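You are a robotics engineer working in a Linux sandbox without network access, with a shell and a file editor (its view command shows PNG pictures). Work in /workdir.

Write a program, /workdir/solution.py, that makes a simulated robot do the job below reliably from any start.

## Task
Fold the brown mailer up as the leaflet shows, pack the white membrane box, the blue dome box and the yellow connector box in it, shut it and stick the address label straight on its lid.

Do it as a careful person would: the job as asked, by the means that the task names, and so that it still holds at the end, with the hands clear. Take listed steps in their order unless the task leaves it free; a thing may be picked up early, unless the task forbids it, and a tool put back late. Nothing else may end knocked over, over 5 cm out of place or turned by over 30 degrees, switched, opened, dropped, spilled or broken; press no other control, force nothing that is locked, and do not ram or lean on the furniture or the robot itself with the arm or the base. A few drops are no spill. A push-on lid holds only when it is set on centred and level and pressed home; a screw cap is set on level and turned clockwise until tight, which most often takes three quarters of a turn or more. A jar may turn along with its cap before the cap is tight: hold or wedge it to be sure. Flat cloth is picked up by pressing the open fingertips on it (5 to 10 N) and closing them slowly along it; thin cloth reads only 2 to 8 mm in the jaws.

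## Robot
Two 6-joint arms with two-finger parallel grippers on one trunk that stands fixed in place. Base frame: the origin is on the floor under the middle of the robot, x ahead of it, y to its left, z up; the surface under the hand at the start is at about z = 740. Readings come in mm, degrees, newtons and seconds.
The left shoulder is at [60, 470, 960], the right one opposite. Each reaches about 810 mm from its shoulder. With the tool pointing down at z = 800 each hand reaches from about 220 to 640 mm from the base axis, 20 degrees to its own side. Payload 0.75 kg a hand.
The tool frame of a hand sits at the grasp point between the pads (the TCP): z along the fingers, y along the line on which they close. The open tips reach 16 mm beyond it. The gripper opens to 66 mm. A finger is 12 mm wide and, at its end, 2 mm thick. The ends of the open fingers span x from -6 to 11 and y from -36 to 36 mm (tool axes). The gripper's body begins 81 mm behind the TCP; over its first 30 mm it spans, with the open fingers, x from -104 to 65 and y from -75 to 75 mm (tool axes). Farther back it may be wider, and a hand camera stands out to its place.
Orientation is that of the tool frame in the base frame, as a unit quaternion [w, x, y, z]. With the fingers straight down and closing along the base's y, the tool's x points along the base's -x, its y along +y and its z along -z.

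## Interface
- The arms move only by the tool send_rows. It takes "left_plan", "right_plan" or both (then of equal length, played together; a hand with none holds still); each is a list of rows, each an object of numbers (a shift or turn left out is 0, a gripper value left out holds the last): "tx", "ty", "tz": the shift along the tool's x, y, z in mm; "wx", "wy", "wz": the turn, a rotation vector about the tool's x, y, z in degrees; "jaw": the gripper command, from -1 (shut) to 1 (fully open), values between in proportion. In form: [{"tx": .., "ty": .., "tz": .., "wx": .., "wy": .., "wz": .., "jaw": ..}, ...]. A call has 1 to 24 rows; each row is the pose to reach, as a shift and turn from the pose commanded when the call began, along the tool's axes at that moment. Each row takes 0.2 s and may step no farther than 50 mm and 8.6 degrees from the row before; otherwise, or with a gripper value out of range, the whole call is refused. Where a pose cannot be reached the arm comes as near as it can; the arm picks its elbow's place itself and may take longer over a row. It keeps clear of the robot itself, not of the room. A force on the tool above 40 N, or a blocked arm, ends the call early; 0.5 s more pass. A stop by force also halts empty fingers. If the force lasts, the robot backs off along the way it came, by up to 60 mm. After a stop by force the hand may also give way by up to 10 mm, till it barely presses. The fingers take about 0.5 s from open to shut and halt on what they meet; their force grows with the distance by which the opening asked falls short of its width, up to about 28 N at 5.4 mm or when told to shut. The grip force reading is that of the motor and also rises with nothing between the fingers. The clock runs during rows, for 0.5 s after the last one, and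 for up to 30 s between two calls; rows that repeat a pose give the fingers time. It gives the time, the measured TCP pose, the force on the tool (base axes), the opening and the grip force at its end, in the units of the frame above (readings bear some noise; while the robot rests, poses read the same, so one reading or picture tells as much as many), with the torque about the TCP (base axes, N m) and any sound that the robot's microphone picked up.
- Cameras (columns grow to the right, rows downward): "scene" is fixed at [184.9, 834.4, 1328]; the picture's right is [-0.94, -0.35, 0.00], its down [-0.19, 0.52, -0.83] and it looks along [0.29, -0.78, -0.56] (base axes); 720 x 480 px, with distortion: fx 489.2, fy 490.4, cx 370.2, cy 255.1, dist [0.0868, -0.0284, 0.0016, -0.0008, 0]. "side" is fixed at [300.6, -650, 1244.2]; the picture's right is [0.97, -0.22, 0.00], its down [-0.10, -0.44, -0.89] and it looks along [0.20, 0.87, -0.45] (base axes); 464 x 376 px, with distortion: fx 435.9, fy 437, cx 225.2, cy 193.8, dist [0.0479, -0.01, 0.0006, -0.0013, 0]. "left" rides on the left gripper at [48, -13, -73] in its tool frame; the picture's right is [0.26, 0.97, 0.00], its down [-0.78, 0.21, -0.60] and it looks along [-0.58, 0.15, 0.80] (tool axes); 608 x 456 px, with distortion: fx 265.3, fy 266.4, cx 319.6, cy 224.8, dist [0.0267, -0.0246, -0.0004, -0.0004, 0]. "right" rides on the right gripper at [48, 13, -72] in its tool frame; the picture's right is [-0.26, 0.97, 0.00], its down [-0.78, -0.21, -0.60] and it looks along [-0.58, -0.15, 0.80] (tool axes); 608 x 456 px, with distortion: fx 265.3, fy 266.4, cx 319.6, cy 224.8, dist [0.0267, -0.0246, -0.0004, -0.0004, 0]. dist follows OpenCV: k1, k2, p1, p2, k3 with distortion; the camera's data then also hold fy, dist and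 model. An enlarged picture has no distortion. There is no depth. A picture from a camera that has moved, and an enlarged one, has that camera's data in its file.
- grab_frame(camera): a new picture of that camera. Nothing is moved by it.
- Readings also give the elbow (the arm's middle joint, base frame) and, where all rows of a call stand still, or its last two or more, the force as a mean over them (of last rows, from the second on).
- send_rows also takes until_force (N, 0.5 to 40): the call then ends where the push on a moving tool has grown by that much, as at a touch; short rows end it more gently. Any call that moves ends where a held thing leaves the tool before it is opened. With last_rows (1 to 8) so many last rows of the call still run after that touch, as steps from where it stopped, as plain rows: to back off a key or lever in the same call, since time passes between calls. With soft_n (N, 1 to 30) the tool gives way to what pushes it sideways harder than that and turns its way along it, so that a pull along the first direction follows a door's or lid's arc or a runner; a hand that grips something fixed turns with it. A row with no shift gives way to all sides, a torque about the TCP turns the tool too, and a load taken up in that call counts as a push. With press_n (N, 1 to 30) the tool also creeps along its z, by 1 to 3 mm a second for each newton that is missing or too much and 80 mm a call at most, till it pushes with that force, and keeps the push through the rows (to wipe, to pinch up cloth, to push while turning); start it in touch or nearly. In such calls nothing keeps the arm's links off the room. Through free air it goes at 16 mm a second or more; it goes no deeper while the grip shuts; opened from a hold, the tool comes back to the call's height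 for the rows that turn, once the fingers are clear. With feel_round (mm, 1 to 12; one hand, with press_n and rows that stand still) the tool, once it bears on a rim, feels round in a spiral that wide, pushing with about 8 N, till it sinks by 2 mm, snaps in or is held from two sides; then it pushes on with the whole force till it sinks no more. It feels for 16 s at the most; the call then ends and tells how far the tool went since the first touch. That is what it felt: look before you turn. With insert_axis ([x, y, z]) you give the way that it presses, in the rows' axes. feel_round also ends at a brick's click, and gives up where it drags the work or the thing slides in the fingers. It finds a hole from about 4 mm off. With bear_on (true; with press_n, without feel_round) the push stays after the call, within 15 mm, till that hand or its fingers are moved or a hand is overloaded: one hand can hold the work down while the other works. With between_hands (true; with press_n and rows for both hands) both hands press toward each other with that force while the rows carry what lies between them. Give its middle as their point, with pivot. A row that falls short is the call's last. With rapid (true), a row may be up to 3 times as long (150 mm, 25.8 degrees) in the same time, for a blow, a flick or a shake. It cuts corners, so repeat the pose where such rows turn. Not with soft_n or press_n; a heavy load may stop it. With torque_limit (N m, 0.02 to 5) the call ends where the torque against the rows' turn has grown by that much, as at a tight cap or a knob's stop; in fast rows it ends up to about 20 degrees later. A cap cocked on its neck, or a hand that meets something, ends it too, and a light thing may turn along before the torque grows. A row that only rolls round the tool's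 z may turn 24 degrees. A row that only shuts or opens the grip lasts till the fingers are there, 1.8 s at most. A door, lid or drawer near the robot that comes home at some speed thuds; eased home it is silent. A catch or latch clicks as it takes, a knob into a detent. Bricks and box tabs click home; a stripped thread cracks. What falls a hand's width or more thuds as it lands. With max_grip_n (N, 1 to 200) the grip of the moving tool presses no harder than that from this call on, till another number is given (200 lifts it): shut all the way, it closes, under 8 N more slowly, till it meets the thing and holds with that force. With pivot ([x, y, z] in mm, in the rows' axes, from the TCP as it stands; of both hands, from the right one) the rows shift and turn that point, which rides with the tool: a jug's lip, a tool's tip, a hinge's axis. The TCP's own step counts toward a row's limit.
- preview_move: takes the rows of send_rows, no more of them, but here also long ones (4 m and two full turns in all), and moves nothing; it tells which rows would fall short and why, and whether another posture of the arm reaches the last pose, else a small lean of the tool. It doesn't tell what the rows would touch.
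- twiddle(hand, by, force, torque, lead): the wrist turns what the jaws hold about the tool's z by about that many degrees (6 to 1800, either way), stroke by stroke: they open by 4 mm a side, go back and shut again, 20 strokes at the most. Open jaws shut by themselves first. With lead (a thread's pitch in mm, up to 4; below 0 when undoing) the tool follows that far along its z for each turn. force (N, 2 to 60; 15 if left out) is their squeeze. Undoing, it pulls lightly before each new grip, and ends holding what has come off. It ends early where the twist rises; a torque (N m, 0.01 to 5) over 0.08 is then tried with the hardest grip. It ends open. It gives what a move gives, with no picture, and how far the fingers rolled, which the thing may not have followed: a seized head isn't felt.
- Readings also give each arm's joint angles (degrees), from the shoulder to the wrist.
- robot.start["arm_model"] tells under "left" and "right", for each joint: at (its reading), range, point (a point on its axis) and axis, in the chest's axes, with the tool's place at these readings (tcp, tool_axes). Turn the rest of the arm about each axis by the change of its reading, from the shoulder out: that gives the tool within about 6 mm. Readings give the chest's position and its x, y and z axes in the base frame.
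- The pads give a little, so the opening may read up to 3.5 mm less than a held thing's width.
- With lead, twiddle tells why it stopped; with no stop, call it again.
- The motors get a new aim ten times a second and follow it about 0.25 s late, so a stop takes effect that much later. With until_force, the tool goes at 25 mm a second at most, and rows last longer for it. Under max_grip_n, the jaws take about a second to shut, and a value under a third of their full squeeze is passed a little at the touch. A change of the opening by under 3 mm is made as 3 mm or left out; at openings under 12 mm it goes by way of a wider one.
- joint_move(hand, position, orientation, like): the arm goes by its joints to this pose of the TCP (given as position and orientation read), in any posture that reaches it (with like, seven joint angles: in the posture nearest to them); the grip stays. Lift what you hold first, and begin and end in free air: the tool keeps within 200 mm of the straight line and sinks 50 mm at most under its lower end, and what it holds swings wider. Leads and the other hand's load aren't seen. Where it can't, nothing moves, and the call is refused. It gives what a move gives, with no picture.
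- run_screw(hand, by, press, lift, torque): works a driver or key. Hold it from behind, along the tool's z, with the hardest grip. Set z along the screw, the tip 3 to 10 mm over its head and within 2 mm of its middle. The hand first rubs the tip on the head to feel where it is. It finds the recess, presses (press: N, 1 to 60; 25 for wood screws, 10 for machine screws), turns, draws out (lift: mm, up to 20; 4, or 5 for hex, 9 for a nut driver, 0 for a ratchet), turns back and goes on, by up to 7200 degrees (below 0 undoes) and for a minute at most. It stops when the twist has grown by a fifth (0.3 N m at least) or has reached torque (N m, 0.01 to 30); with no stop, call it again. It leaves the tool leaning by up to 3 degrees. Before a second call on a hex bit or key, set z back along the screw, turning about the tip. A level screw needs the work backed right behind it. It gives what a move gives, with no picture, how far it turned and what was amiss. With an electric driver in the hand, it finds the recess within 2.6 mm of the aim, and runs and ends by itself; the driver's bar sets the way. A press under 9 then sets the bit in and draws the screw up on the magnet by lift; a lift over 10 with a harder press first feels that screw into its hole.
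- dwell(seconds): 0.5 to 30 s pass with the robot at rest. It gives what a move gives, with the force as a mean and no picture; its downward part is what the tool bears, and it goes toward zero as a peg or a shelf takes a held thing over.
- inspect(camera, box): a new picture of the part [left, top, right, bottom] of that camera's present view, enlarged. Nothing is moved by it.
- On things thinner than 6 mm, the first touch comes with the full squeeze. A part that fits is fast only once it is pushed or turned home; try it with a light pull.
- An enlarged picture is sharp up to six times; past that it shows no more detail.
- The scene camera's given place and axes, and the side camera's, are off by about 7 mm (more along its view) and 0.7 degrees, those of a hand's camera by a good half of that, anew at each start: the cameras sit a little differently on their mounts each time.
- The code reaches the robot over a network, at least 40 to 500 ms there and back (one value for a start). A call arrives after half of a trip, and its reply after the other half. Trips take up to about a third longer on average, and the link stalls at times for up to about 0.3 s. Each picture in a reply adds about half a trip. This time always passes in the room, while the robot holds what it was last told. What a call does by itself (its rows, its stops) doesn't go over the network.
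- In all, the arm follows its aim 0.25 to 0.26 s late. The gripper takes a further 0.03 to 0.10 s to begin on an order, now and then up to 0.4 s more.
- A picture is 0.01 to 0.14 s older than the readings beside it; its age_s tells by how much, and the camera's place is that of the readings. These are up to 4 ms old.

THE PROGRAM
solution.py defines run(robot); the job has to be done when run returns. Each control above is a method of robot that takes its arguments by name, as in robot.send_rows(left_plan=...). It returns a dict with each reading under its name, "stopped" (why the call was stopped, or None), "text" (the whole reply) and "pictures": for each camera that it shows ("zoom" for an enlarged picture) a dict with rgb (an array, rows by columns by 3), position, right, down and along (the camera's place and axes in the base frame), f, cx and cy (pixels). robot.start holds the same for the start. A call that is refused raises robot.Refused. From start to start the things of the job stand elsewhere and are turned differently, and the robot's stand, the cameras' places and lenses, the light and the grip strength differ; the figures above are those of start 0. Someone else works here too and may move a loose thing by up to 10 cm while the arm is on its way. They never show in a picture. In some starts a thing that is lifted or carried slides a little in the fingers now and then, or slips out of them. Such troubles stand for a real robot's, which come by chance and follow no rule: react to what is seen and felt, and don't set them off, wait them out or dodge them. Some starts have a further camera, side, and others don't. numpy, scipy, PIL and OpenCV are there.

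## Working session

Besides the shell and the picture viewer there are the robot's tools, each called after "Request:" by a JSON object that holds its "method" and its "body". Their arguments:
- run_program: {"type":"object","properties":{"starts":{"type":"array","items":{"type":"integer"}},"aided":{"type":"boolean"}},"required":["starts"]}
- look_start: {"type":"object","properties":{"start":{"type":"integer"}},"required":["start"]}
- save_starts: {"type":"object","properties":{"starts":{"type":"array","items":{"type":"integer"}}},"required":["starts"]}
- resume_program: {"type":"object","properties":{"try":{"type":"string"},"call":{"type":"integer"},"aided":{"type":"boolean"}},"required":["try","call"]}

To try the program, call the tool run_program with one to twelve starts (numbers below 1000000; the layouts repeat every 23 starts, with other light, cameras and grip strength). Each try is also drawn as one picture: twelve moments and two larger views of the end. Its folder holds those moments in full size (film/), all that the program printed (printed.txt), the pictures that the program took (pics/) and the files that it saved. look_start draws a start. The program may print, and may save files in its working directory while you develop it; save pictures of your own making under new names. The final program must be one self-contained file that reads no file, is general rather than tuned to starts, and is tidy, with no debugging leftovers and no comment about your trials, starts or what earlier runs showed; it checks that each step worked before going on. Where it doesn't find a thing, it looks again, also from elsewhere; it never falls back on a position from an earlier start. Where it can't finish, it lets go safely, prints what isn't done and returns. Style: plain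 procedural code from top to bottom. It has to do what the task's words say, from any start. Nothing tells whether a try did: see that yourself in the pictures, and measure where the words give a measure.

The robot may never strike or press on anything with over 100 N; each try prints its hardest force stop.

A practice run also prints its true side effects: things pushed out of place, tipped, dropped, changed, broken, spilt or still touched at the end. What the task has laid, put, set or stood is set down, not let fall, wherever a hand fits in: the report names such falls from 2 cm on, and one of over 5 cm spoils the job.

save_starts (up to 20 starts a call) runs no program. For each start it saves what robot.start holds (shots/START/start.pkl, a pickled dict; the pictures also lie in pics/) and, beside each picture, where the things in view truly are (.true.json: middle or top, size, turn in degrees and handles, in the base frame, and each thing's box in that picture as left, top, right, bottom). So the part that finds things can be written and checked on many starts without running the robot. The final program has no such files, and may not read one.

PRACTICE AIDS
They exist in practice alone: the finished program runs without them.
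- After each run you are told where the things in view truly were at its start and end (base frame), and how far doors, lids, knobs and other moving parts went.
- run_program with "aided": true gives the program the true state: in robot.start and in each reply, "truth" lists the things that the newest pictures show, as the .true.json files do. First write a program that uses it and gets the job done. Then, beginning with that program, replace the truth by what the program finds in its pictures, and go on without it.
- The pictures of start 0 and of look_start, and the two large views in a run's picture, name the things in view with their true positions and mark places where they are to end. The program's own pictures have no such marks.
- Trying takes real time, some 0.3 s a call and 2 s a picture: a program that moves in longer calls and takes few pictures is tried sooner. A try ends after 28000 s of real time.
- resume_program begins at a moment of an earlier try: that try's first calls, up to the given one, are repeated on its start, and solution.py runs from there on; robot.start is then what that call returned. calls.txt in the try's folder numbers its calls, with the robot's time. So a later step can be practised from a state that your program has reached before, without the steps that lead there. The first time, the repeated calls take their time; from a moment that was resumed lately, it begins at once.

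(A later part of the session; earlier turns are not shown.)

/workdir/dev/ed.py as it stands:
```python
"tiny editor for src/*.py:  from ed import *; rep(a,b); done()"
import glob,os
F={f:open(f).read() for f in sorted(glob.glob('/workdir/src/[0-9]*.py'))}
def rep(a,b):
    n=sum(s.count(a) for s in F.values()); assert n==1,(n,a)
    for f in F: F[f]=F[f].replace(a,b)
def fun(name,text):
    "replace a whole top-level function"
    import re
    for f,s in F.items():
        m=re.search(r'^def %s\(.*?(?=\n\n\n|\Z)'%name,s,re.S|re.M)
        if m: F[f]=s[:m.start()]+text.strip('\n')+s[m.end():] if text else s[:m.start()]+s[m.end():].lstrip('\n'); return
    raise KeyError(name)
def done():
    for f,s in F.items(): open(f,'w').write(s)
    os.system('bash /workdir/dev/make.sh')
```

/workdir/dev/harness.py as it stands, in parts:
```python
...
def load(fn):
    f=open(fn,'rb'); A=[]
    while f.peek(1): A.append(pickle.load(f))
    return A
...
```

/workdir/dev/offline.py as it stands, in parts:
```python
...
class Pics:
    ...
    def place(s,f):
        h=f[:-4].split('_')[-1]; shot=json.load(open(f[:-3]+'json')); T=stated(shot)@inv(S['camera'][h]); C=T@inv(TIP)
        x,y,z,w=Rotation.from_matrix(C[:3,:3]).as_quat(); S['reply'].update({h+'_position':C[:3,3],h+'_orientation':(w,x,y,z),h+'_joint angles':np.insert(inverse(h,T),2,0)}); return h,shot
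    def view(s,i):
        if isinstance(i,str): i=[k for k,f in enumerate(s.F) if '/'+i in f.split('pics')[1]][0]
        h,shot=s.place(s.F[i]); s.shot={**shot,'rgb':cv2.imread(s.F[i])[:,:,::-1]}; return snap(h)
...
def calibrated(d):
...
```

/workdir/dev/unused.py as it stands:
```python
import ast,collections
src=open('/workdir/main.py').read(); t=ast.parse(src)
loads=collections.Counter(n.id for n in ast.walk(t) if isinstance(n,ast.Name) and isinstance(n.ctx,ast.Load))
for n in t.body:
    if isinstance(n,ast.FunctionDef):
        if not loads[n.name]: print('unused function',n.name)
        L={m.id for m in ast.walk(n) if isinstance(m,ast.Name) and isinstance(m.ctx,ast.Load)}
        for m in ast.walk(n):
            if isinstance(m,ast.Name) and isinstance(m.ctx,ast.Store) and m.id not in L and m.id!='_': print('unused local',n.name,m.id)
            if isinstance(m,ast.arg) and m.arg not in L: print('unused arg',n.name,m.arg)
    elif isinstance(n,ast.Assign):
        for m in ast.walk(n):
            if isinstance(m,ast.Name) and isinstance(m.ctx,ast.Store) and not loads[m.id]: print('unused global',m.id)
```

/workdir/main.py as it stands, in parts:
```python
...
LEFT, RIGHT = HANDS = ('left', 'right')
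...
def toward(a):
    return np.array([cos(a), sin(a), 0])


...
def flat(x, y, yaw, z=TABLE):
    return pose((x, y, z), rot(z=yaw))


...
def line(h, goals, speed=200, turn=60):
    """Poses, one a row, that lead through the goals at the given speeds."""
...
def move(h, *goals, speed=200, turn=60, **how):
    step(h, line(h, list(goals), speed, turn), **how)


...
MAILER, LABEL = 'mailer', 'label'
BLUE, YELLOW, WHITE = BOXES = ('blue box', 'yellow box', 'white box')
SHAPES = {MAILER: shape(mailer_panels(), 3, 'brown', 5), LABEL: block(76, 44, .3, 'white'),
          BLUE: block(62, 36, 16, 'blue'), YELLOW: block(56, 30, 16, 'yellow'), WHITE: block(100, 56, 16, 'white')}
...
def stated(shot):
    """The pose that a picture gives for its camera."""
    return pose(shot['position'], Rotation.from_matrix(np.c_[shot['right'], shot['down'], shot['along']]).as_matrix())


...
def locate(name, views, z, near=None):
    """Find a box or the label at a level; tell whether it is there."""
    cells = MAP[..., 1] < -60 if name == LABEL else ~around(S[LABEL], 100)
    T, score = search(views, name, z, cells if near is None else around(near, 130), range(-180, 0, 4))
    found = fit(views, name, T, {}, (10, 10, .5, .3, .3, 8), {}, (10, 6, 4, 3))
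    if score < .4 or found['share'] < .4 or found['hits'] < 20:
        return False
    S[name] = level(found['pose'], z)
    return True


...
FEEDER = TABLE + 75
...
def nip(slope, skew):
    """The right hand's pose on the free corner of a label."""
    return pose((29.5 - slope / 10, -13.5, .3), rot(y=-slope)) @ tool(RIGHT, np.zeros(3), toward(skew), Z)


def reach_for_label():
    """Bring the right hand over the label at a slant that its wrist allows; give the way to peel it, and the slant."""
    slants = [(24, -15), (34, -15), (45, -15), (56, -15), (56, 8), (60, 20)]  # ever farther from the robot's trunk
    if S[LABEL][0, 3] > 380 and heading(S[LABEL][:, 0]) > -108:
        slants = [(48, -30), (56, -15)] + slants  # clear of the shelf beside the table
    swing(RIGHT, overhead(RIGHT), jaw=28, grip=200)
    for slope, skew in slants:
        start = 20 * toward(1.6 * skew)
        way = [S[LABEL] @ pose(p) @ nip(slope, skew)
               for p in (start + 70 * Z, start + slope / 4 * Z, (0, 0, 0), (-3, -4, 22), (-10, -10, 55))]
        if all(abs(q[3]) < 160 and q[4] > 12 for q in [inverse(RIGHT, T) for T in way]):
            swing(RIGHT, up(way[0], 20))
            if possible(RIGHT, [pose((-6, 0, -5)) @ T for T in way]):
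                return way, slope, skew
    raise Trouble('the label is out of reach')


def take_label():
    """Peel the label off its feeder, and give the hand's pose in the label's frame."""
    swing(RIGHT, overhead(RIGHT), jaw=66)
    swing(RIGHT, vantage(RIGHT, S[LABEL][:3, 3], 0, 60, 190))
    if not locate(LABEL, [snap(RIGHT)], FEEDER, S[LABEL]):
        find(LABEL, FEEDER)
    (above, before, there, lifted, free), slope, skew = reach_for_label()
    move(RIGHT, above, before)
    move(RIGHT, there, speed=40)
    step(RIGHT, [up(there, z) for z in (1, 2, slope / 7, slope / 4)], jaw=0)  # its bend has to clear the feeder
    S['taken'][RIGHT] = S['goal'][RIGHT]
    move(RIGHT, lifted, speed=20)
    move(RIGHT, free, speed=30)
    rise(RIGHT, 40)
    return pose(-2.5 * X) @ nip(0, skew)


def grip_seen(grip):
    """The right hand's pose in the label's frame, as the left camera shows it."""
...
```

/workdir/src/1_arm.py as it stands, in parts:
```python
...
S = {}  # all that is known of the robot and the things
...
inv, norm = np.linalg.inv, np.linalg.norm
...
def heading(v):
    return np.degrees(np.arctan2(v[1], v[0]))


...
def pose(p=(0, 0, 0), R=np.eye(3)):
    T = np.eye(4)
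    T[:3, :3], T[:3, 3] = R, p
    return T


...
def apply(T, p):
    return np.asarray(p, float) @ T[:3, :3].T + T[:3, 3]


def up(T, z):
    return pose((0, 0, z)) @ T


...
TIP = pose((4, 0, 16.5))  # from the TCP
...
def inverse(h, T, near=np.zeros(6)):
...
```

View /workdir/tmp/a.png

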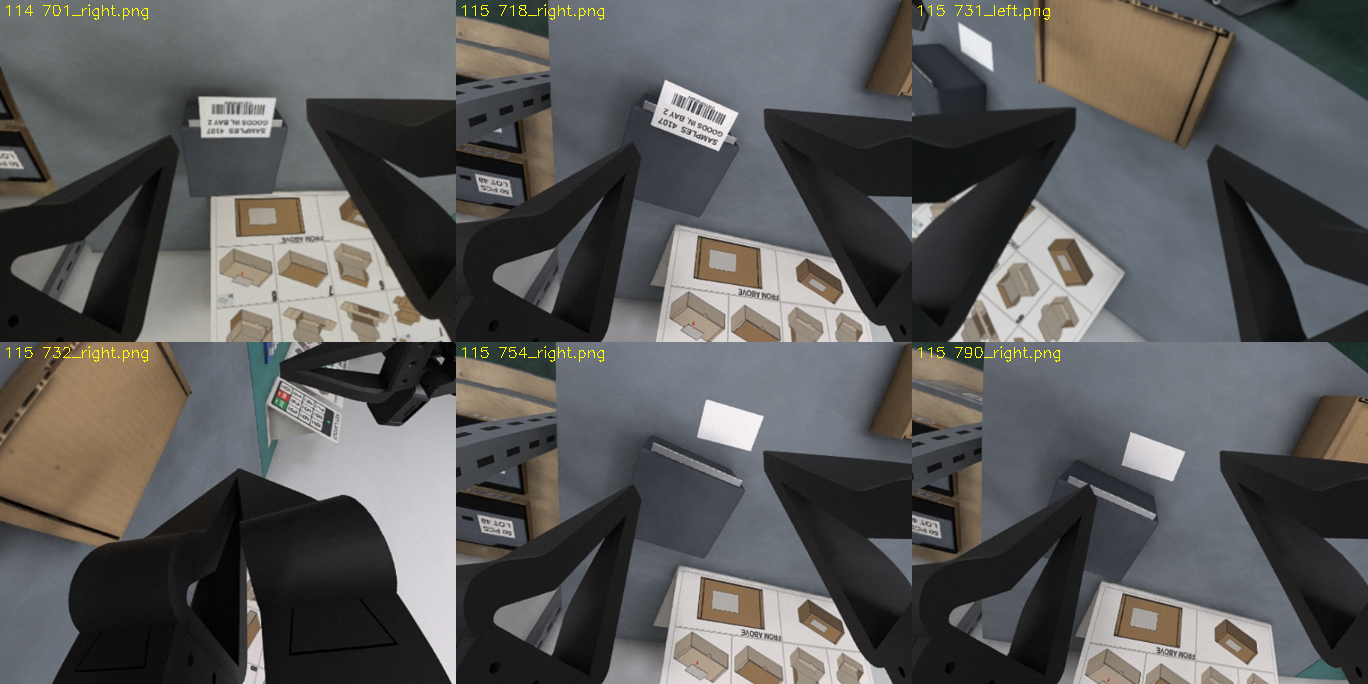

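```bash
cd /workdir; cat > tmp/e.py <<'E'
from ed import *
rep("""    if score < .4 or found['share'] < .4 or found['hits'] < 20:
""","""    least = .5 if name == BLUE and near is None else .4  # the keypad is blue as well
    if score < least or found['share'] < .4 or found['hits'] < 20:
""")
done()
E
dev/py /workdir/tmp/e.py; awk 'length>120' main.py; python3 dev/unused.py; python3 -m py_compile main.py; diff main.py dev/main125.py
sed -n 714,734p runs/126_start115/calls.txt | tr '\n' ';'; echo; sed -n 697,716p runs/126_start114/calls.txt | tr '\n' ';'; echo;  sed -n 658,678p runs/126_start105/calls.txt | tr '\n' ';'; ls runs/126_start115/film runs/126_start114/film; grep -n "^def step" -A75 src/1_arm.py
cat > tmp/ol.py <<'E'
from offline import *
for st in map(int,sys.argv[1:]):
    P=calibrated('126_start%d'%st); F=P.F
    tr={t['name']:t for t in json.load(open('/workdir/shots/%d/pics/000_scene.true.json'%st))['things']}
    locate(LABEL,P.V,FEEDER); a=S[LABEL]
    n=[int(f.split('/')[-1].split('_')[0]) for f in F]
    k=[k for k in range(1,len(F)-4) if n[k]>600 and 'right' in F[k] and 'right' in F[k-1] and 9<n[k+1]-n[k]<18][0]
    P.place(F[k-2]); ok=locate(LABEL,[P.view(k)],FEEDER,a); t=tr['address label']
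    h,shot=P.place(F[k+2]); T=up(stated(shot)@inv(S['camera'][h]),-61); C=T@inv(TIP)
    x,y,z,w=Rotation.from_matrix(C[:3,:3]).as_quat(); S['reply'].update({h+'_position':C[:3,3],h+'_orientation':(w,x,y,z),h+'_joint angles':np.insert(inverse(h,T),2,0)})
    skew=-30 if S[LABEL][0,3]>380 and heading(S[LABEL][:,0])>-108 else -15
    g=pose(-2.5*X)@nip(0,skew); hh,shot=P.place(F[k+3]); P.shot={**shot,'rgb':cv2.imread(F[k+3])[:,:,::-1]}
    try:
        G=grip_seen(g); rim=SHAPES[LABEL]['rim']; r=(G[:3,3].round(),Rotation.from_matrix((G@inv(g))[:3,:3]).as_rotvec(True).round(),norm(apply(G@inv(g),rim)-rim,axis=1).max().round())
    except Trouble as e: r=e
    print(st,n[k],t['centre'],t['yaw'],ok,S[LABEL][:2,3].round(),round(heading(S[LABEL][:,0])),r,flush=True)
E
(timeout 50 dev/py /workdir/tmp/ol.py 115 114 105 107 108 > tmp/o106.txt 2>&1 &  timeout 50 dev/py /workdir/tmp/ol.py 109 110 111 112 113 > tmp/o114.txt 2>&1; wait); cat tmp/o106.txt tmp/o114.txt
```

```text
unused function run
465,466c465
<             clipped = np.clip((view['log'][..., 2] - 5.42) / .1, 0, 1)  # in bright light, blue is the first to saturate
<             score = np.minimum(b - g + .17 * clipped, g - r) / .11 - 1
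---
>             score = np.minimum(b - g, g - r) / .11 - 1
709,710c708
<     least = .5 if name == BLUE and near is None else .4  # the keypad is blue as well
<     if score < least or found['share'] < .4 or found['hits'] < 20:
---
>     if score < .4 or found['share'] < .4 or found['hits'] < 20:
1673c1671
<     grip, slope, height = take_label(), 24, 24
---
>     grip, slope = take_label(), 24
1677,1679c1675,1677
<     move(RIGHT, holder(slope, height))
<     for _ in range(8):
<         before, grip = grip, grip_seen(grip)
---
>     move(RIGHT, holder(slope, 24))
>     for z in (14, 8):
>         grip = grip_seen(grip)
1681,1686c1679
<         rim = SHAPES[LABEL]['rim']
<         shifted = norm(apply(grip @ inv(before), rim) - rim, axis=1).max() > 15
<         height = 34 if shifted else max(height - 10, 8)  # large corrections are made well clear of the lid
<         move(RIGHT, holder(slope, height), speed=40, turn=30)
<         if height == 8:
<             break
---
>         move(RIGHT, holder(slope, z), speed=40, turn=30)
714 1046.8 s send_rows;715 1048.2 s send_rows;716 1049.1 s send_rows;717 1050.5 s send_rows;718 1051.7 s send_rows;719 1053.7 s send_rows;720 1056.3 s send_rows;721 1057.3 s send_rows;722 1058.6 s send_rows;723 1060.0 s send_rows;724 1061.4 s send_rows;725 1063.0 s send_rows;726 1064.6 s send_rows;727 1066.3 s send_rows;728 1066.6 s grab_frame;729 1067.0 s grab_frame;730 1080.3 s send_rows;731 1082.1 s send_rows;732 1082.3 s grab_frame;733 1084.1 s send_rows;734 1085.7 s send_rows;
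697 945.3 s send_rows;698 947.0 s send_rows;699 947.2 s grab_frame;700 947.5 s grab_frame;701 962.8 s send_rows;702 964.1 s send_rows;703 965.2 s send_rows;704 966.4 s send_rows;705 967.5 s send_rows;706 968.6 s send_rows;707 969.9 s send_rows;708 971.0 s send_rows;709 972.1 s send_rows;710 973.3 s send_rows;711 975.3 s send_rows;712 975.5 s grab_frame;713 975.8 s grab_frame;714 976.5 s grab_frame;715 977.6 s send_rows;716 978.9 s send_rows;
runs/126_start114/film:
00_0s.png
01_35s.png
02_80s.png
03_114s.png
04_170s.png
05_242s.png
06_373s.png
07_515s.png
08_638s.png
09_746s.png
10_919s.png
11_1035s.png

runs/126_start115/film:
00_0s.png
01_37s.png
02_82s.png
03_127s.png
04_183s.png
05_285s.png
06_399s.png
07_612s.png
08_717s.png
09_838s.png
10_1035s.png
11_1153s.png
286:def step(h, path, jaw=None, push=None, grip=None):
287-    """Play a path with one hand."""
288-    play({h: path}, {} if jaw is None else {h: jaw}, {} if push is None else {h: push},
289-         **({'max_grip_n': grip} if grip else {}))
290-
291-
292-def move(h, *goals, speed=200, turn=60, **how):
293-    step(h, line(h, list(goals), speed, turn), **how)
294-
295-
296-def swing(h, T, *then, **how):
297-    """Go through free air to a pose that may be turned far, the way round that the wrist allows."""
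298-    if h in S['adrift']:
299-        anchor(h)
300-    A = S['goal'][h]
301-    a, b = inverse(h, A, joints(h)), inverse(h, T)
302-    way = [pose((A + f * (T - A))[:3, 3], forward(h, a + f * (b - a))[:3, :3]) for f in np.arange(1, 13) / 12]
303-    move(h, *way, *then, speed=250, turn=100, **how)
304-
305-
306-def wait(seconds):
307-    note(S['robot'].dwell(seconds=seconds))
115 718 [510.0, -199.0, 815.0] -97.0 True [ 517.0 -202.0] -97 the label is not in the hand
114 701 [585.0, -257.0, 815.0] -83.0 True [ 585.0 -258.0] -84 (array([ 11.0, -18.0,   1.0]), array([-12.0, -19.0,   8.0]), np.float64(35.0))
105 660 [389.0, -201.0, 815.0] -102.0 True [ 391.0 -204.0] -102 (array([ 24.0, -15.0,   3.0]), array([-2.0,  2.0, 16.0]), np.float64(23.0))
107 672 [297.0, -247.0, 815.0] -121.0 True [ 297.0 -247.0] -121 (array([ 26.0, -14.0,   3.0]), array([-1.0, -1.0, 23.0]), np.float64(30.0))
108 690 [404.0, -292.0, 815.0] -110.0 True [ 399.0 -293.0] -111 (array([ 29.0, -14.0,   2.0]), array([ 2.0,  3.0, -1.0]), np.float64(7.0))
109 690 [431.0, -264.0, 815.0] -127.0 True [ 432.0 -263.0] -127 (array([ 23.0, -15.0,   2.0]), array([-1.0,  2.0, 23.0]), np.float64(32.0))
110 703 [392.0, -356.0, 815.0] -75.0 True [ 389.0 -362.0] -76 (array([ 24.0, -15.0,  -0.0]), array([1.0, 3.0, 0.0]), np.float64(5.0))
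111 688 [434.0, -215.0, 815.0] -87.0 True [ 439.0 -211.0] -87 (array([ 25.0, -16.0,  -1.0]), array([-0.0,  2.0,  3.0]), np.float64(7.0))
112 704 [359.0, -267.0, 815.0] -77.0 True [ 361.0 -265.0] -77 (array([ 25.0, -16.0,   1.0]), array([ 1.0,  3.0, -0.0]), np.float64(5.0))
113 697 [307.0, -271.0, 815.0] -107.0 True [ 310.0 -271.0] -106 (array([ 28.0, -18.0,   3.0]), array([4.0, 5.0, 0.0]), np.float64(12.0))
```

```bash
cd /workdir; cp main.py dev/main127.py; python3 - <<'E'
import glob,cv2,numpy as np,re
ims=[]
for d in sorted(glob.glob('/workdir/runs/*_start*'),key=lambda d:(int(d.split('start')[1].split('_')[0])%23,d)):
    r=int(d.split('/')[-1].split('_')[0]); st=int(d.split('start')[1].split('_')[0])
    F=sorted(glob.glob(d+'/pics/*.png'))
    try: n=[int(f.split('/')[-1].split('_')[0]) for f in F]
    except: continue
    ks=[k for k in range(len(F)-2) if n[k]>550 and 'right' in F[k] and 'left' in F[k+1] and 'left' in F[k+2] and n[k+1]-n[k]==2 and n[k+2]-n[k+1]==2]
    if not ks or r<115: continue
    f=F[ks[0]+1]
    i=cv2.imread(f)[:170,40:270]; i=cv2.resize(i,(172,128),interpolation=cv2.INTER_AREA); cv2.putText(i,f'L{st%23} r{r} s{st}',(3,124),0,.45,(0,255,255),1); ims.append(i)
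print(len(ims)); ims+=[ims[0]*0]*(-len(ims)%8)
cv2.imwrite('/workdir/tmp/a.png',np.vstack([np.hstack(ims[i:i+8]) for i in range(0,len(ims),8)]))
E
sed -n 170,285p src/1_arm.py
```

```text
48
def aim(h, T):
    """The TCP command under which the hand rests at a pose, and its joint angles there."""
    q = inverse(h, T, joints(h)) - S['offset'][h]
    return forward(h, q - sag(h, q)) @ inv(TIP), q


def anchor(h):
    """Command the hand's goal outright, so that its commanded pose is known."""
    C, q = aim(h, S['goal'][h])
    x, y, z, w = Rotation.from_matrix(C[:3, :3]).as_quat().tolist()
    with suppress(S['robot'].Refused):
        S['reply'] = S['robot'].joint_move(hand=h, position=C[:3, 3].tolist(), orientation=[w, x, y, z],
                                           like=np.insert(q, 2, 0).tolist())
        S['command'][h] = C
        S['adrift'].discard(h)


def reckon_command(h):
    """Tell a hand's commanded pose from its readings, after rows that were not played out."""
    q = joints(h)
    S['command'][h] = forward(h, q - sag(h, q) - give(h, q, S['reply'][h + '_contact_force'])) @ inv(TIP)
    S['adrift'].add(h)


def row(start, end):
    D = inv(start) @ end
    return dict(zip(('tx', 'ty', 'tz', 'wx', 'wy', 'wz'), np.r_[D[:3, 3], turn_of(D)].tolist()))


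def possible(h, goals):
    reply = S['robot'].preview_move(**{h + '_plan': [row(S['command'][h], aim(h, T)[0]) for T in goals]})
    return 'short by' not in reply['text']


def span(A, B, shift, turn):
    return max(norm((B - A)[:3, 3]) / shift, norm(turn_of(inv(A) @ B)) / turn)


def commands(h, path, push, ramp):
    """TCP commands that take the soft arm along the path while its push grows to the given one."""
    before, S['push'][h] = S['push'][h], push
    last, found = joints(h), []
    if norm(before) > 5:
        last = inverse(h, S['goal'][h], last) - S['offset'][h]
    for k, T in enumerate(path, 1):
        q = inverse(h, T, last) - S['offset'][h]
        S['way'][h] = np.clip(S['way'][h] * (norm(push) <= 5) + (q - last) / .12, -1, 1)
        force = before + (push - before) * min(k / ramp, 1)
        found.append(forward(h, q - sag(h, q) + FRICTION * S['way'][h] + give(h, q, force)) @ inv(TIP))
        last = q
    S['goal'][h] = path[-1]
    return found


def note(reply):
    """Keep the newest readings, and count the clicks that are heard."""
    S['reply'] = reply
    S['clicks'] += 'click' in str(reply.get('heard'))
    return reply


def send(**arguments):
    """Send rows, and tell why they were not played out, if so."""
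    try:
        reply = note(S['robot'].send_rows(**arguments))
    except S['robot'].Refused as refusal:
        return str(refusal)
    return reply['stopped'] or next((f'{key}: {reply[key]}' for key in reply if 'out of reach' in key), None)


def play(paths, jaws, pushes, jolts=0, **options):
    """Send each hand along its path, a pose a row; its opening and push go evenly to the given ones."""
    n = max(map(len, paths.values()))
    pushes = {h: np.array(pushes.get(h, S['push'][h]), float) for h in paths}
    total = n + any(norm(push) > 5 for push in pushes.values())
    plans = {h: commands(h, path + path[-1:] * (total - len(path)), pushes[h], n) for h, path in paths.items()}
    widths = {h: np.interp(np.arange(total) + 1, [0, n], [opening(h), jaws[h]]) for h in jaws}
    for first in range(0, total, 24):
        rows, rapid = {}, False
        for h, plan in plans.items():
            start, rows[h + '_plan'] = S['command'][h], []
            for k, C in enumerate(plan[first:first + 24], first):
                jaw = {'jaw': float(np.clip(widths[h][k] / 33 - 1, -1, 1))} if h in jaws else {}
                rows[h + '_plan'].append({**row(start, C), **jaw})
                rapid |= bool(span(S['command'][h], C, 49, 8.5) > 1)
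                S['command'][h] = C
        why = send(**rows, **options, rapid=rapid)
        if not why:
            continue
        short = [float(mm) for mm in re.findall(r'short by ([\d.]+) mm', why)]
        for h in paths if short else HANDS:
            reckon_command(h)
        if short and max(short) <= 10:
            continue
        # Card that folds between the jaws reads as a lost hold, and card that slips off them as a blow.
        near = all(norm((S['goal'][h] - tip(h))[:, 3]) < 35 for h in paths)
        jolt = 'force' in why and (near or total > n) and jolts < 2
        if jolt or 'held thing' in why:
            at = re.search(r'row (\d+)', why)
            done = first + (int(at.group(1)) - 1 if at else 23)
            rest = {h: paths[h][done:] or paths[h][-1:] if h in paths else [S['goal'][h]] for h in HANDS}
            return play(rest, jaws, {h: (1 - .15 * jolt) * push for h, push in pushes.items()}, jolts + jolt)
        for h in HANDS:
            S['goal'][h], S['push'][h] = tip(h), np.zeros(3)
        raise Trouble(why)


def line(h, goals, speed=200, turn=60):
    """Poses, one a row, that lead through the goals at the given speeds."""
    goals = [S['goal'][h]] + goals
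    times = np.cumsum([0] + [span(A, B, speed, turn) + 1e-6 for A, B in zip(goals, goals[1:])])
    n = int(np.ceil(times[-1] / .2))
    places = np.interp(np.arange(1, n + 1) / n * times[-1], times, np.arange(len(goals))) - 1e-9
    return [mix(goals[int(a)], goals[int(a) + 1], a % 1) for a in places]
```

View /workdir/tmp/a.png

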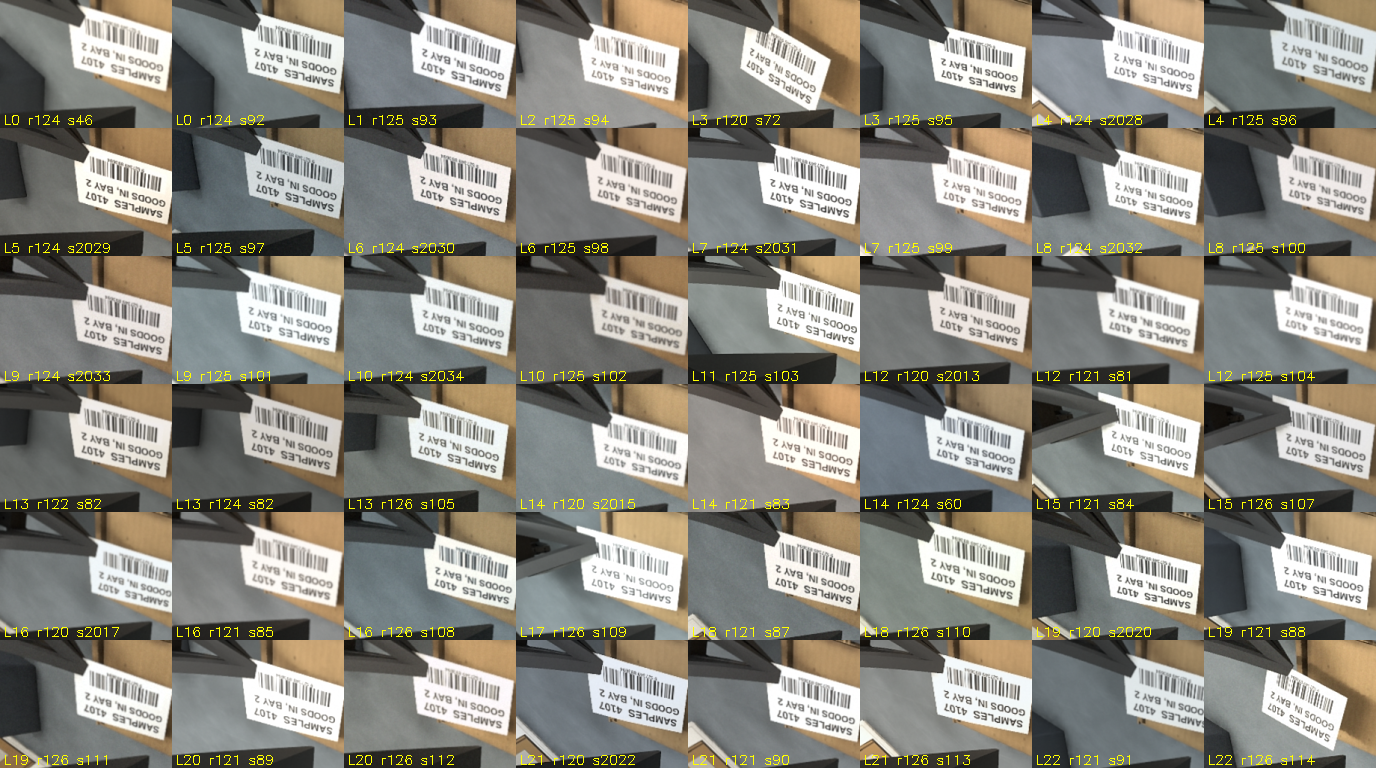

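```bash
cd /workdir; cat > tmp/e.py <<'E'
from ed import *
rep("""        way = [S[LABEL] @ pose(p) @ nip(slope, skew)
               for p in (start + 70 * Z, start + slope / 4 * Z, (0, 0, 0), (-3, -4, 22), (-10, -10, 55))]
""","""        low = 0 if skew < 0 else slope / 4  # off the feeder, the lower finger can go under the label's level first
        way = [S[LABEL] @ pose(p) @ nip(slope, skew)
               for p in (*(start + z * Z for z in (70, slope / 4, low)), (0, 0, 0), (-3, -4, 22), (-10, -10, 55))]
""")
rep("""    (above, before, there, lifted, free), slope, skew = reach_for_label()
    move(RIGHT, above, before)
    move(RIGHT, there, speed=40)
""","""    (above, before, below, there, lifted, free), slope, skew = reach_for_label()
    move(RIGHT, above, before)
    move(RIGHT, below, there, speed=30)
""")
done()
E
dev/py /workdir/tmp/e.py; awk 'length>120' main.py; python3 dev/unused.py; python3 -m py_compile main.py
cat > tmp/t.py <<'E'
from offline import *
P=Pics('126_start106')
for st in range(23):
    tr={}
    for f in glob.glob('/workdir/shots/%d/pics/*.true.json'%st): tr.update({t['name']:t for t in json.load(open(f))['things']})
    if 'address label' not in tr: print(st,'-'); continue
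    t=tr['address label']; L=flat(*t['centre'][:2],t['yaw'],815); out=[]
    for new in (0,1):
        slants = [(24, -15), (34, -15), (45, -15), (56, -15), (56, 8), (60, 20)]
        if L[0, 3] > 380 and heading(L[:, 0]) > -108: slants = [(48, -30), (56, -15)] + slants
        for slope, skew in slants:
            start = 20 * toward(1.6 * skew); low = 0 if skew < 0 and new else slope / 4
            way = [L @ pose(p) @ nip(slope, skew) for p in (*(start + z * Z for z in (70, slope / 4, low)), (0, 0, 0), (-3, -4, 22), (-10, -10, 55))]
            if all(abs(q[3]) < 160 and q[4] > 12 for q in [inverse(RIGHT, T) for T in way]):
                S['goal'][RIGHT]=way[1]; ln=line(RIGHT,way[2:4],30)
                out.append((slope,skew,len(ln),bool(np.isfinite(ln).all()))); break
    print(st,t['centre'][:2],t['yaw'],out)
S['goal'][RIGHT]=way[1]; print([ (inv(L)@T)[:3,3].round(1) for T in line(RIGHT,[way[1],way[3]],30)])
E
timeout 30 dev/py /workdir/tmp/t.py; cp main.py solution.py; cp main.py dev/main127.py
```

```text
unused function run
0 [510.0, -199.0] -97.0 [(48, -30, 4, True), (48, -30, 6, True)]
1 [534.0, -313.0] -93.0 [(48, -30, 4, True), (48, -30, 6, True)]
2 [448.0, -313.0] -84.0 [(48, -30, 4, True), (48, -30, 6, True)]
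3 [513.0, -253.0] -101.0 [(48, -30, 4, True), (48, -30, 6, True)]
4 [296.0, -261.0] -85.0 [(24, -15, 4, True), (24, -15, 5, True)]
5 [427.0, -260.0] -81.0 [(48, -30, 4, True), (48, -30, 6, True)]
6 [396.0, -384.0] -73.0 [(48, -30, 4, True), (48, -30, 6, True)]
7 [298.0, -356.0] -114.0 [(24, -15, 4, True), (24, -15, 5, True)]
8 [423.0, -205.0] -67.0 [(48, -30, 4, True), (48, -30, 6, True)]
9 [377.0, -387.0] -103.0 [(24, -15, 4, True), (24, -15, 5, True)]
10 [361.0, -313.0] -105.0 [(24, -15, 4, True), (24, -15, 5, True)]
11 [586.0, -211.0] -129.0 [(34, -15, 4, True), (34, -15, 5, True)]
12 [299.0, -358.0] -80.0 [(24, -15, 4, True), (24, -15, 5, True)]
13 [389.0, -201.0] -102.0 [(24, -15, 4, True), (24, -15, 5, True)]
14 [390.0, -335.0] -106.0 [(48, -30, 4, True), (48, -30, 6, True)]
15 [297.0, -247.0] -121.0 [(56, 8, 5, True), (56, 8, 5, True)]
16 [404.0, -292.0] -110.0 [(24, -15, 4, True), (24, -15, 5, True)]
17 [431.0, -264.0] -127.0 [(56, 8, 5, True), (56, 8, 5, True)]
18 [392.0, -356.0] -75.0 [(48, -30, 4, True), (48, -30, 6, True)]
19 [434.0, -215.0] -87.0 [(48, -30, 4, True), (48, -30, 6, True)]
20 [359.0, -267.0] -77.0 [(24, -15, 4, True), (24, -15, 5, True)]
21 [307.0, -271.0] -107.0 [(24, -15, 4, True), (24, -15, 5, True)]
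22 [585.0, -258.0] -83.0 [(48, -30, 4, True), (48, -30, 6, True)]
[array([ 34.7, -24.6,   9.3]), array([ 31.4, -20.9,   6.3]), array([ 28.0, -17.2,   3.3]), array([ 24.7, -13.5,   0.3])]
```

Request:
{"method": "run_program", "body": {"starts": [116,118,121,122,123,126,129,130,133,135,137,138], "aided": false}}

```text
start 116: the program ran to its end; ended at 1037 s after 696 calls; force stops 1, the hardest at 42 N; side effects: none; picture: runs/128_start116/film.png
truly, at the start (base frame, mm): brown mailer middle [379.0, -66.0, 741.0], turned -96.0 degrees; white membrane box middle [553.0, 194.0, 748.0], turned 166.0 degrees; brown mailer inside top [383.0, -67.0, 743.0], turned -96.0 degrees; blue dome box middle [330.0, 232.0, 748.0], turned 34.0 degrees; yellow connector box middle [567.0, 102.0, 748.0], turned -63.0 degrees; address label middle [534.0, -313.0, 815.0], turned -93.0 degrees; brown mailer right front ear middle [296.0, -169.0, 741.0], turned to -0.0 degrees (shut 90.0, open 0.0); brown mailer right outer wall middle [366.0, -184.0, 741.0], turned to -0.0 degrees (shut 90.0, open 0.0); brown mailer front wall middle [307.0, -59.0, 741.0], turned to 0.0 degrees (shut 90.0, open 0.0); brown mailer right wall top middle [363.0, -211.0, 741.0], turned to 0.0 degrees (shut 90.0, open 0.0); brown mailer right inner wall middle [360.0, -238.0, 741.0], turned to 0.0 degrees (shut 90.0, open 0.0); brown mailer right back ear middle [438.0, -184.0, 741.0], turned to 0.0 degrees (shut 90.0, open 0.0); brown mailer back wall middle [452.0, -74.0, 741.0], turned to -0.0 degrees (shut 90.0, open 0.0); brown mailer left front ear middle [320.0, 51.0, 741.0], turned to -0.0 degrees (shut 90.0, open 0.0); brown mailer left inner wall middle [398.0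, 105.0, 741.0], turned to 0.0 degrees (shut 90.0, open 0.0); brown mailer left outer wall middle [392.0, 51.0, 741.0], turned to -0.0 degrees (shut 90.0, open 0.0)
truly, at the end (base frame, mm): brown mailer middle [368.0, 102.0, 741.0], turned -78.0 degrees; white membrane box middle [364.0, 120.0, 751.0], turned 101.0 degrees; brown mailer inside top [372.0, 103.0, 743.0], turned -78.0 degrees; blue dome box middle [376.0, 95.0, 767.0], turned -169.0 degrees; yellow connector box middle [364.0, 146.0, 767.0], turned -168.0 degrees; address label middle [372.0, 80.0, 790.0], turned -78.0 degrees; brown mailer left wall top middle [350.0, 190.0, 791.0], turned to 81.9 degrees (shut 90.0, open 0.0); brown mailer left outer wall middle [349.0, 194.0, 766.0], turned to 89.5 degrees (shut 90.0, open 0.0); brown mailer left lid wing middle [352.0, 183.0, 771.0], turned to 89.8 degrees (shut 90.0, open 0.0); brown mailer left inner wall middle [350.0, 187.0, 768.0], turned to 97.2 degrees (shut 90.0, open 0.0); brown mailer left back ear middle [376.0, 196.0, 764.0], turned to 89.4 degrees (shut 90.0, open 0.0); brown mailer left front ear middle [322.0, 184.0, 765.0], turned to 89.4 degrees (shut 90.0, open 0.0); brown mailer lid middle [369.0, 102.0, 788.0], turned to 91.5 degrees (shut 90.0, open 0.0); brown mailer back wall middle [415.0, 112.0, 766.0], turned to 91.3 degrees (shut 90.0, open 0.0); brown mailer front wall middle [320.0, 92.0, 766.0], turned to 89.2 degrees (shut 90.0, open 0.0); brown mailer tuck flap middle [323.0, 92.0, 765.0], turned to 88.0 degrees (shut 90.0, open 0.0)
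truly, parts that move: brown mailer right front ear turns from 90 (shut) to 0 (open) degrees: -0 at the start, -0 to 150.1 on the way, 89.4 at the end; brown mailer right outer wall turns from 90 (shut) to 0 (open) degrees: -0 at the start, -0.2 to 90.5 on the way, 89.5 at the end; brown mailer front wall turns from 90 (shut) to 0 (open) degrees: 0 at the start, 0 to 90.2 on the way, 89.2 at the end; brown mailer right wall top turns from 90 (shut) to 0 (open) degrees: 0 at the start, -4.9 to 96.3 on the way, 79.7 at the end; brown mailer right inner wall turns from 90 (shut) to 0 (open) degrees: 0 at the start, 0 to 111.5 on the way, 99.3 at the end; brown mailer right back ear turns from 90 (shut) to 0 (open) degrees: 0 at the start, -67.4 to 166.8 on the way, 89.4 at the end; brown mailer back wall turns from 90 (shut) to 0 (open) degrees: -0 at the start, -0.1 to 159.1 on the way, 91.3 at the end; brown mailer left front ear turns from 90 (shut) to 0 (open) degrees: -0 at the start, -0 to 153.1 on the way, 89.4 at the end

start 118: the program ran to its end; ended at 879 s after 712 calls; force stops 3, the hardest at 40 N; side effects: none; picture: runs/128_start118/film.png
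truly, at the start (base frame, mm): brown mailer middle [324.0, 47.0, 741.0], turned -99.0 degrees; white membrane box middle [504.0, 283.0, 748.0], turned 157.0 degrees; brown mailer inside top [328.0, 47.0, 743.0], turned -99.0 degrees; blue dome box middle [519.0, 430.0, 748.0], turned -121.0 degrees; yellow connector box middle [435.0, 376.0, 748.0], turned -102.0 degrees; address label middle [513.0, -253.0, 815.0], turned -101.0 degrees; brown mailer right back ear middle [377.0, -73.0, 741.0], turned to 0.0 degrees (shut 90.0, open 0.0); brown mailer right outer wall middle [305.0, -69.0, 741.0], turned to -0.0 degrees (shut 90.0, open 0.0); brown mailer right wall top middle [301.0, -97.0, 741.0], turned to 0.0 degrees (shut 90.0, open 0.0); brown mailer back wall middle [397.0, 36.0, 741.0], turned to -0.0 degrees (shut 90.0, open 0.0); brown mailer right inner wall middle [297.0, -123.0, 741.0], turned to 0.0 degrees (shut 90.0, open 0.0); brown mailer right lid wing middle [452.0, -74.0, 741.0], turned to 0.0 degrees (shut 90.0, open 0.0); brown mailer right front ear middle [236.0, -50.0, 741.0], turned to -0.0 degrees (shut 90.0, open 0.0); brown mailer lid middle [467.0, 24.0, 741.0], turned to -0.0 degrees (shut 90.0, open 0.0); brown mailer front wall middle [253.0, 59.0, 741.0], turned to 0.0 degrees (shut 90.0, open 0.0); brown mailer tuck flap middle [534.0, 13.0, 741.0], turned to -0.0 degrees (shut 90.0, open 0.0)
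truly, at the end (base frame, mm): brown mailer middle [375.0, 103.0, 741.0], turned -80.0 degrees; white membrane box middle [371.0, 123.0, 751.0], turned 100.0 degrees; brown mailer inside top [379.0, 103.0, 743.0], turned -80.0 degrees; blue dome box middle [386.0, 97.0, 767.0], turned -170.0 degrees; yellow connector box middle [374.0, 146.0, 767.0], turned -170.0 degrees; address label middle [376.0, 81.0, 790.0], turned -78.0 degrees; brown mailer left wall top middle [359.0, 191.0, 791.0], turned to 85.6 degrees (shut 90.0, open 0.0); brown mailer left outer wall middle [358.0, 195.0, 766.0], turned to 89.4 degrees (shut 90.0, open 0.0); brown mailer left lid wing middle [361.0, 184.0, 771.0], turned to 88.8 degrees (shut 90.0, open 0.0); brown mailer left inner wall middle [359.0, 188.0, 767.0], turned to 93.5 degrees (shut 90.0, open 0.0); brown mailer left back ear middle [385.0, 196.0, 764.0], turned to 89.4 degrees (shut 90.0, open 0.0); brown mailer left front ear middle [331.0, 186.0, 765.0], turned to 89.4 degrees (shut 90.0, open 0.0); brown mailer lid middle [375.0, 103.0, 788.0], turned to 91.4 degrees (shut 90.0, open 0.0); brown mailer back wall middle [422.0, 111.0, 766.0], turned to 91.4 degrees (shut 90.0, open 0.0); label feeder middle [573.0, -264.0, 777.0], turned -101.0 degrees; brown mailer front wall middle [327.0, 94.0, 766.0], turned to 89.1 degrees (shut 90.0, open 0.0)
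truly, parts that move: brown mailer right back ear turns from 90 (shut) to 0 (open) degrees: 0 at the start, -66.3 to 168 on the way, 89.4 at the end; brown mailer right outer wall turns from 90 (shut) to 0 (open) degrees: -0 at the start, -0.2 to 90.5 on the way, 89.5 at the end; brown mailer right wall top turns from 90 (shut) to 0 (open) degrees: 0 at the start, -4 to 97.6 on the way, 79 at the end; brown mailer back wall turns from 90 (shut) to 0 (open) degrees: -0 at the start, -0.2 to 158.8 on the way, 91.4 at the end; brown mailer right inner wall turns from 90 (shut) to 0 (open) degrees: 0 at the start, 0 to 109.7 on the way, 100 at the end; brown mailer right lid wing turns from 90 (shut) to 0 (open) degrees: 0 at the start, -0.2 to 172 on the way, 91.5 at the end; brown mailer right front ear turns from 90 (shut) to 0 (open) degrees: -0 at the start, -0 to 155.9 on the way, 89.4 at the end; brown mailer lid turns from 90 (shut) to 0 (open) degrees: -0 at the start, -60.7 to 91.5 on the way, 91.4 at the end

start 121: the program ran to its end; ended at 1316 s after 745 calls; force stops 5, the hardest at 40 N; side effects: none; picture: runs/128_start121/film.png
truly, at the start (base frame, mm): brown mailer middle [505.0, -50.0, 741.0], turned 130.0 degrees; white membrane box middle [349.0, 314.0, 748.0], turned 61.0 degrees; brown mailer inside top [502.0, -52.0, 743.0], turned 130.0 degrees; blue dome box middle [346.0, 199.0, 748.0], turned 46.0 degrees; yellow connector box middle [452.0, 206.0, 748.0], turned 11.0 degrees; address label middle [396.0, -384.0, 815.0], turned -73.0 degrees; brown mailer right lid wing middle [330.0, -66.0, 741.0], turned to 0.0 degrees (shut 90.0, open 0.0); brown mailer lid middle [394.0, -142.0, 741.0], turned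 to -0.0 degrees (shut 90.0, open 0.0); brown mailer tuck flap middle [341.0, -185.0, 741.0], turned to -0.0 degrees (shut 90.0, open 0.0); brown mailer right back ear middle [379.0, -10.0, 741.0], turned to 0.0 degrees (shut 90.0, open 0.0); brown mailer back wall middle [448.0, -97.0, 741.0], turned to -0.0 degrees (shut 90.0, open 0.0); brown mailer left lid wing middle [457.0, -219.0, 741.0], turned to 0.0 degrees (shut 90.0, open 0.0); brown mailer right outer wall middle [429.0, 41.0, 741.0], turned to -0.0 degrees (shut 90.0, open 0.0); brown mailer right inner wall middle [394.0, 83.0, 741.0], turned to 0.0 degrees (shut 90.0, open 0.0); brown mailer right wall top middle [412.0, 62.0, 741.0], turned to 0.0 degrees (shut 90.0, open 0.0); brown mailer left back ear middle [520.0, -181.0, 741.0], turned to 0.0 degrees (shut 90.0, open 0.0)
truly, at the end (base frame, mm): brown mailer middle [370.0, 104.0, 741.0], turned -78.0 degrees; white membrane box middle [366.0, 126.0, 751.0], turned 101.0 degrees; brown mailer inside top [374.0, 105.0, 743.0], turned -78.0 degrees; blue dome box middle [377.0, 98.0, 767.0], turned 11.0 degrees; yellow connector box middle [368.0, 148.0, 767.0], turned -169.0 degrees; address label middle [375.0, 81.0, 790.0], turned -80.0 degrees; brown mailer left wall top middle [352.0, 192.0, 791.0], turned to 89.8 degrees (shut 90.0, open 0.0); label feeder middle [454.0, -366.0, 777.0], turned -74.0 degrees; brown mailer left outer wall middle [351.0, 196.0, 766.0], turned to 89.4 degrees (shut 90.0, open 0.0); brown mailer left lid wing middle [354.0, 184.0, 771.0], turned to 92.9 degrees (shut 90.0, open 0.0); brown mailer left inner wall middle [353.0, 189.0, 767.0], turned to 89.4 degrees (shut 90.0, open 0.0); brown mailer left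 back ear middle [379.0, 198.0, 764.0], turned to 89.4 degrees (shut 90.0, open 0.0); brown mailer left front ear middle [324.0, 187.0, 765.0], turned to 89.4 degrees (shut 90.0, open 0.0); brown mailer lid middle [370.0, 104.0, 788.0], turned to 91.5 degrees (shut 90.0, open 0.0); brown mailer back wall middle [417.0, 114.0, 766.0], turned to 91.3 degrees (shut 90.0, open 0.0); brown mailer front wall middle [322.0, 94.0, 766.0], turned to 89.2 degrees (shut 90.0, open 0.0)
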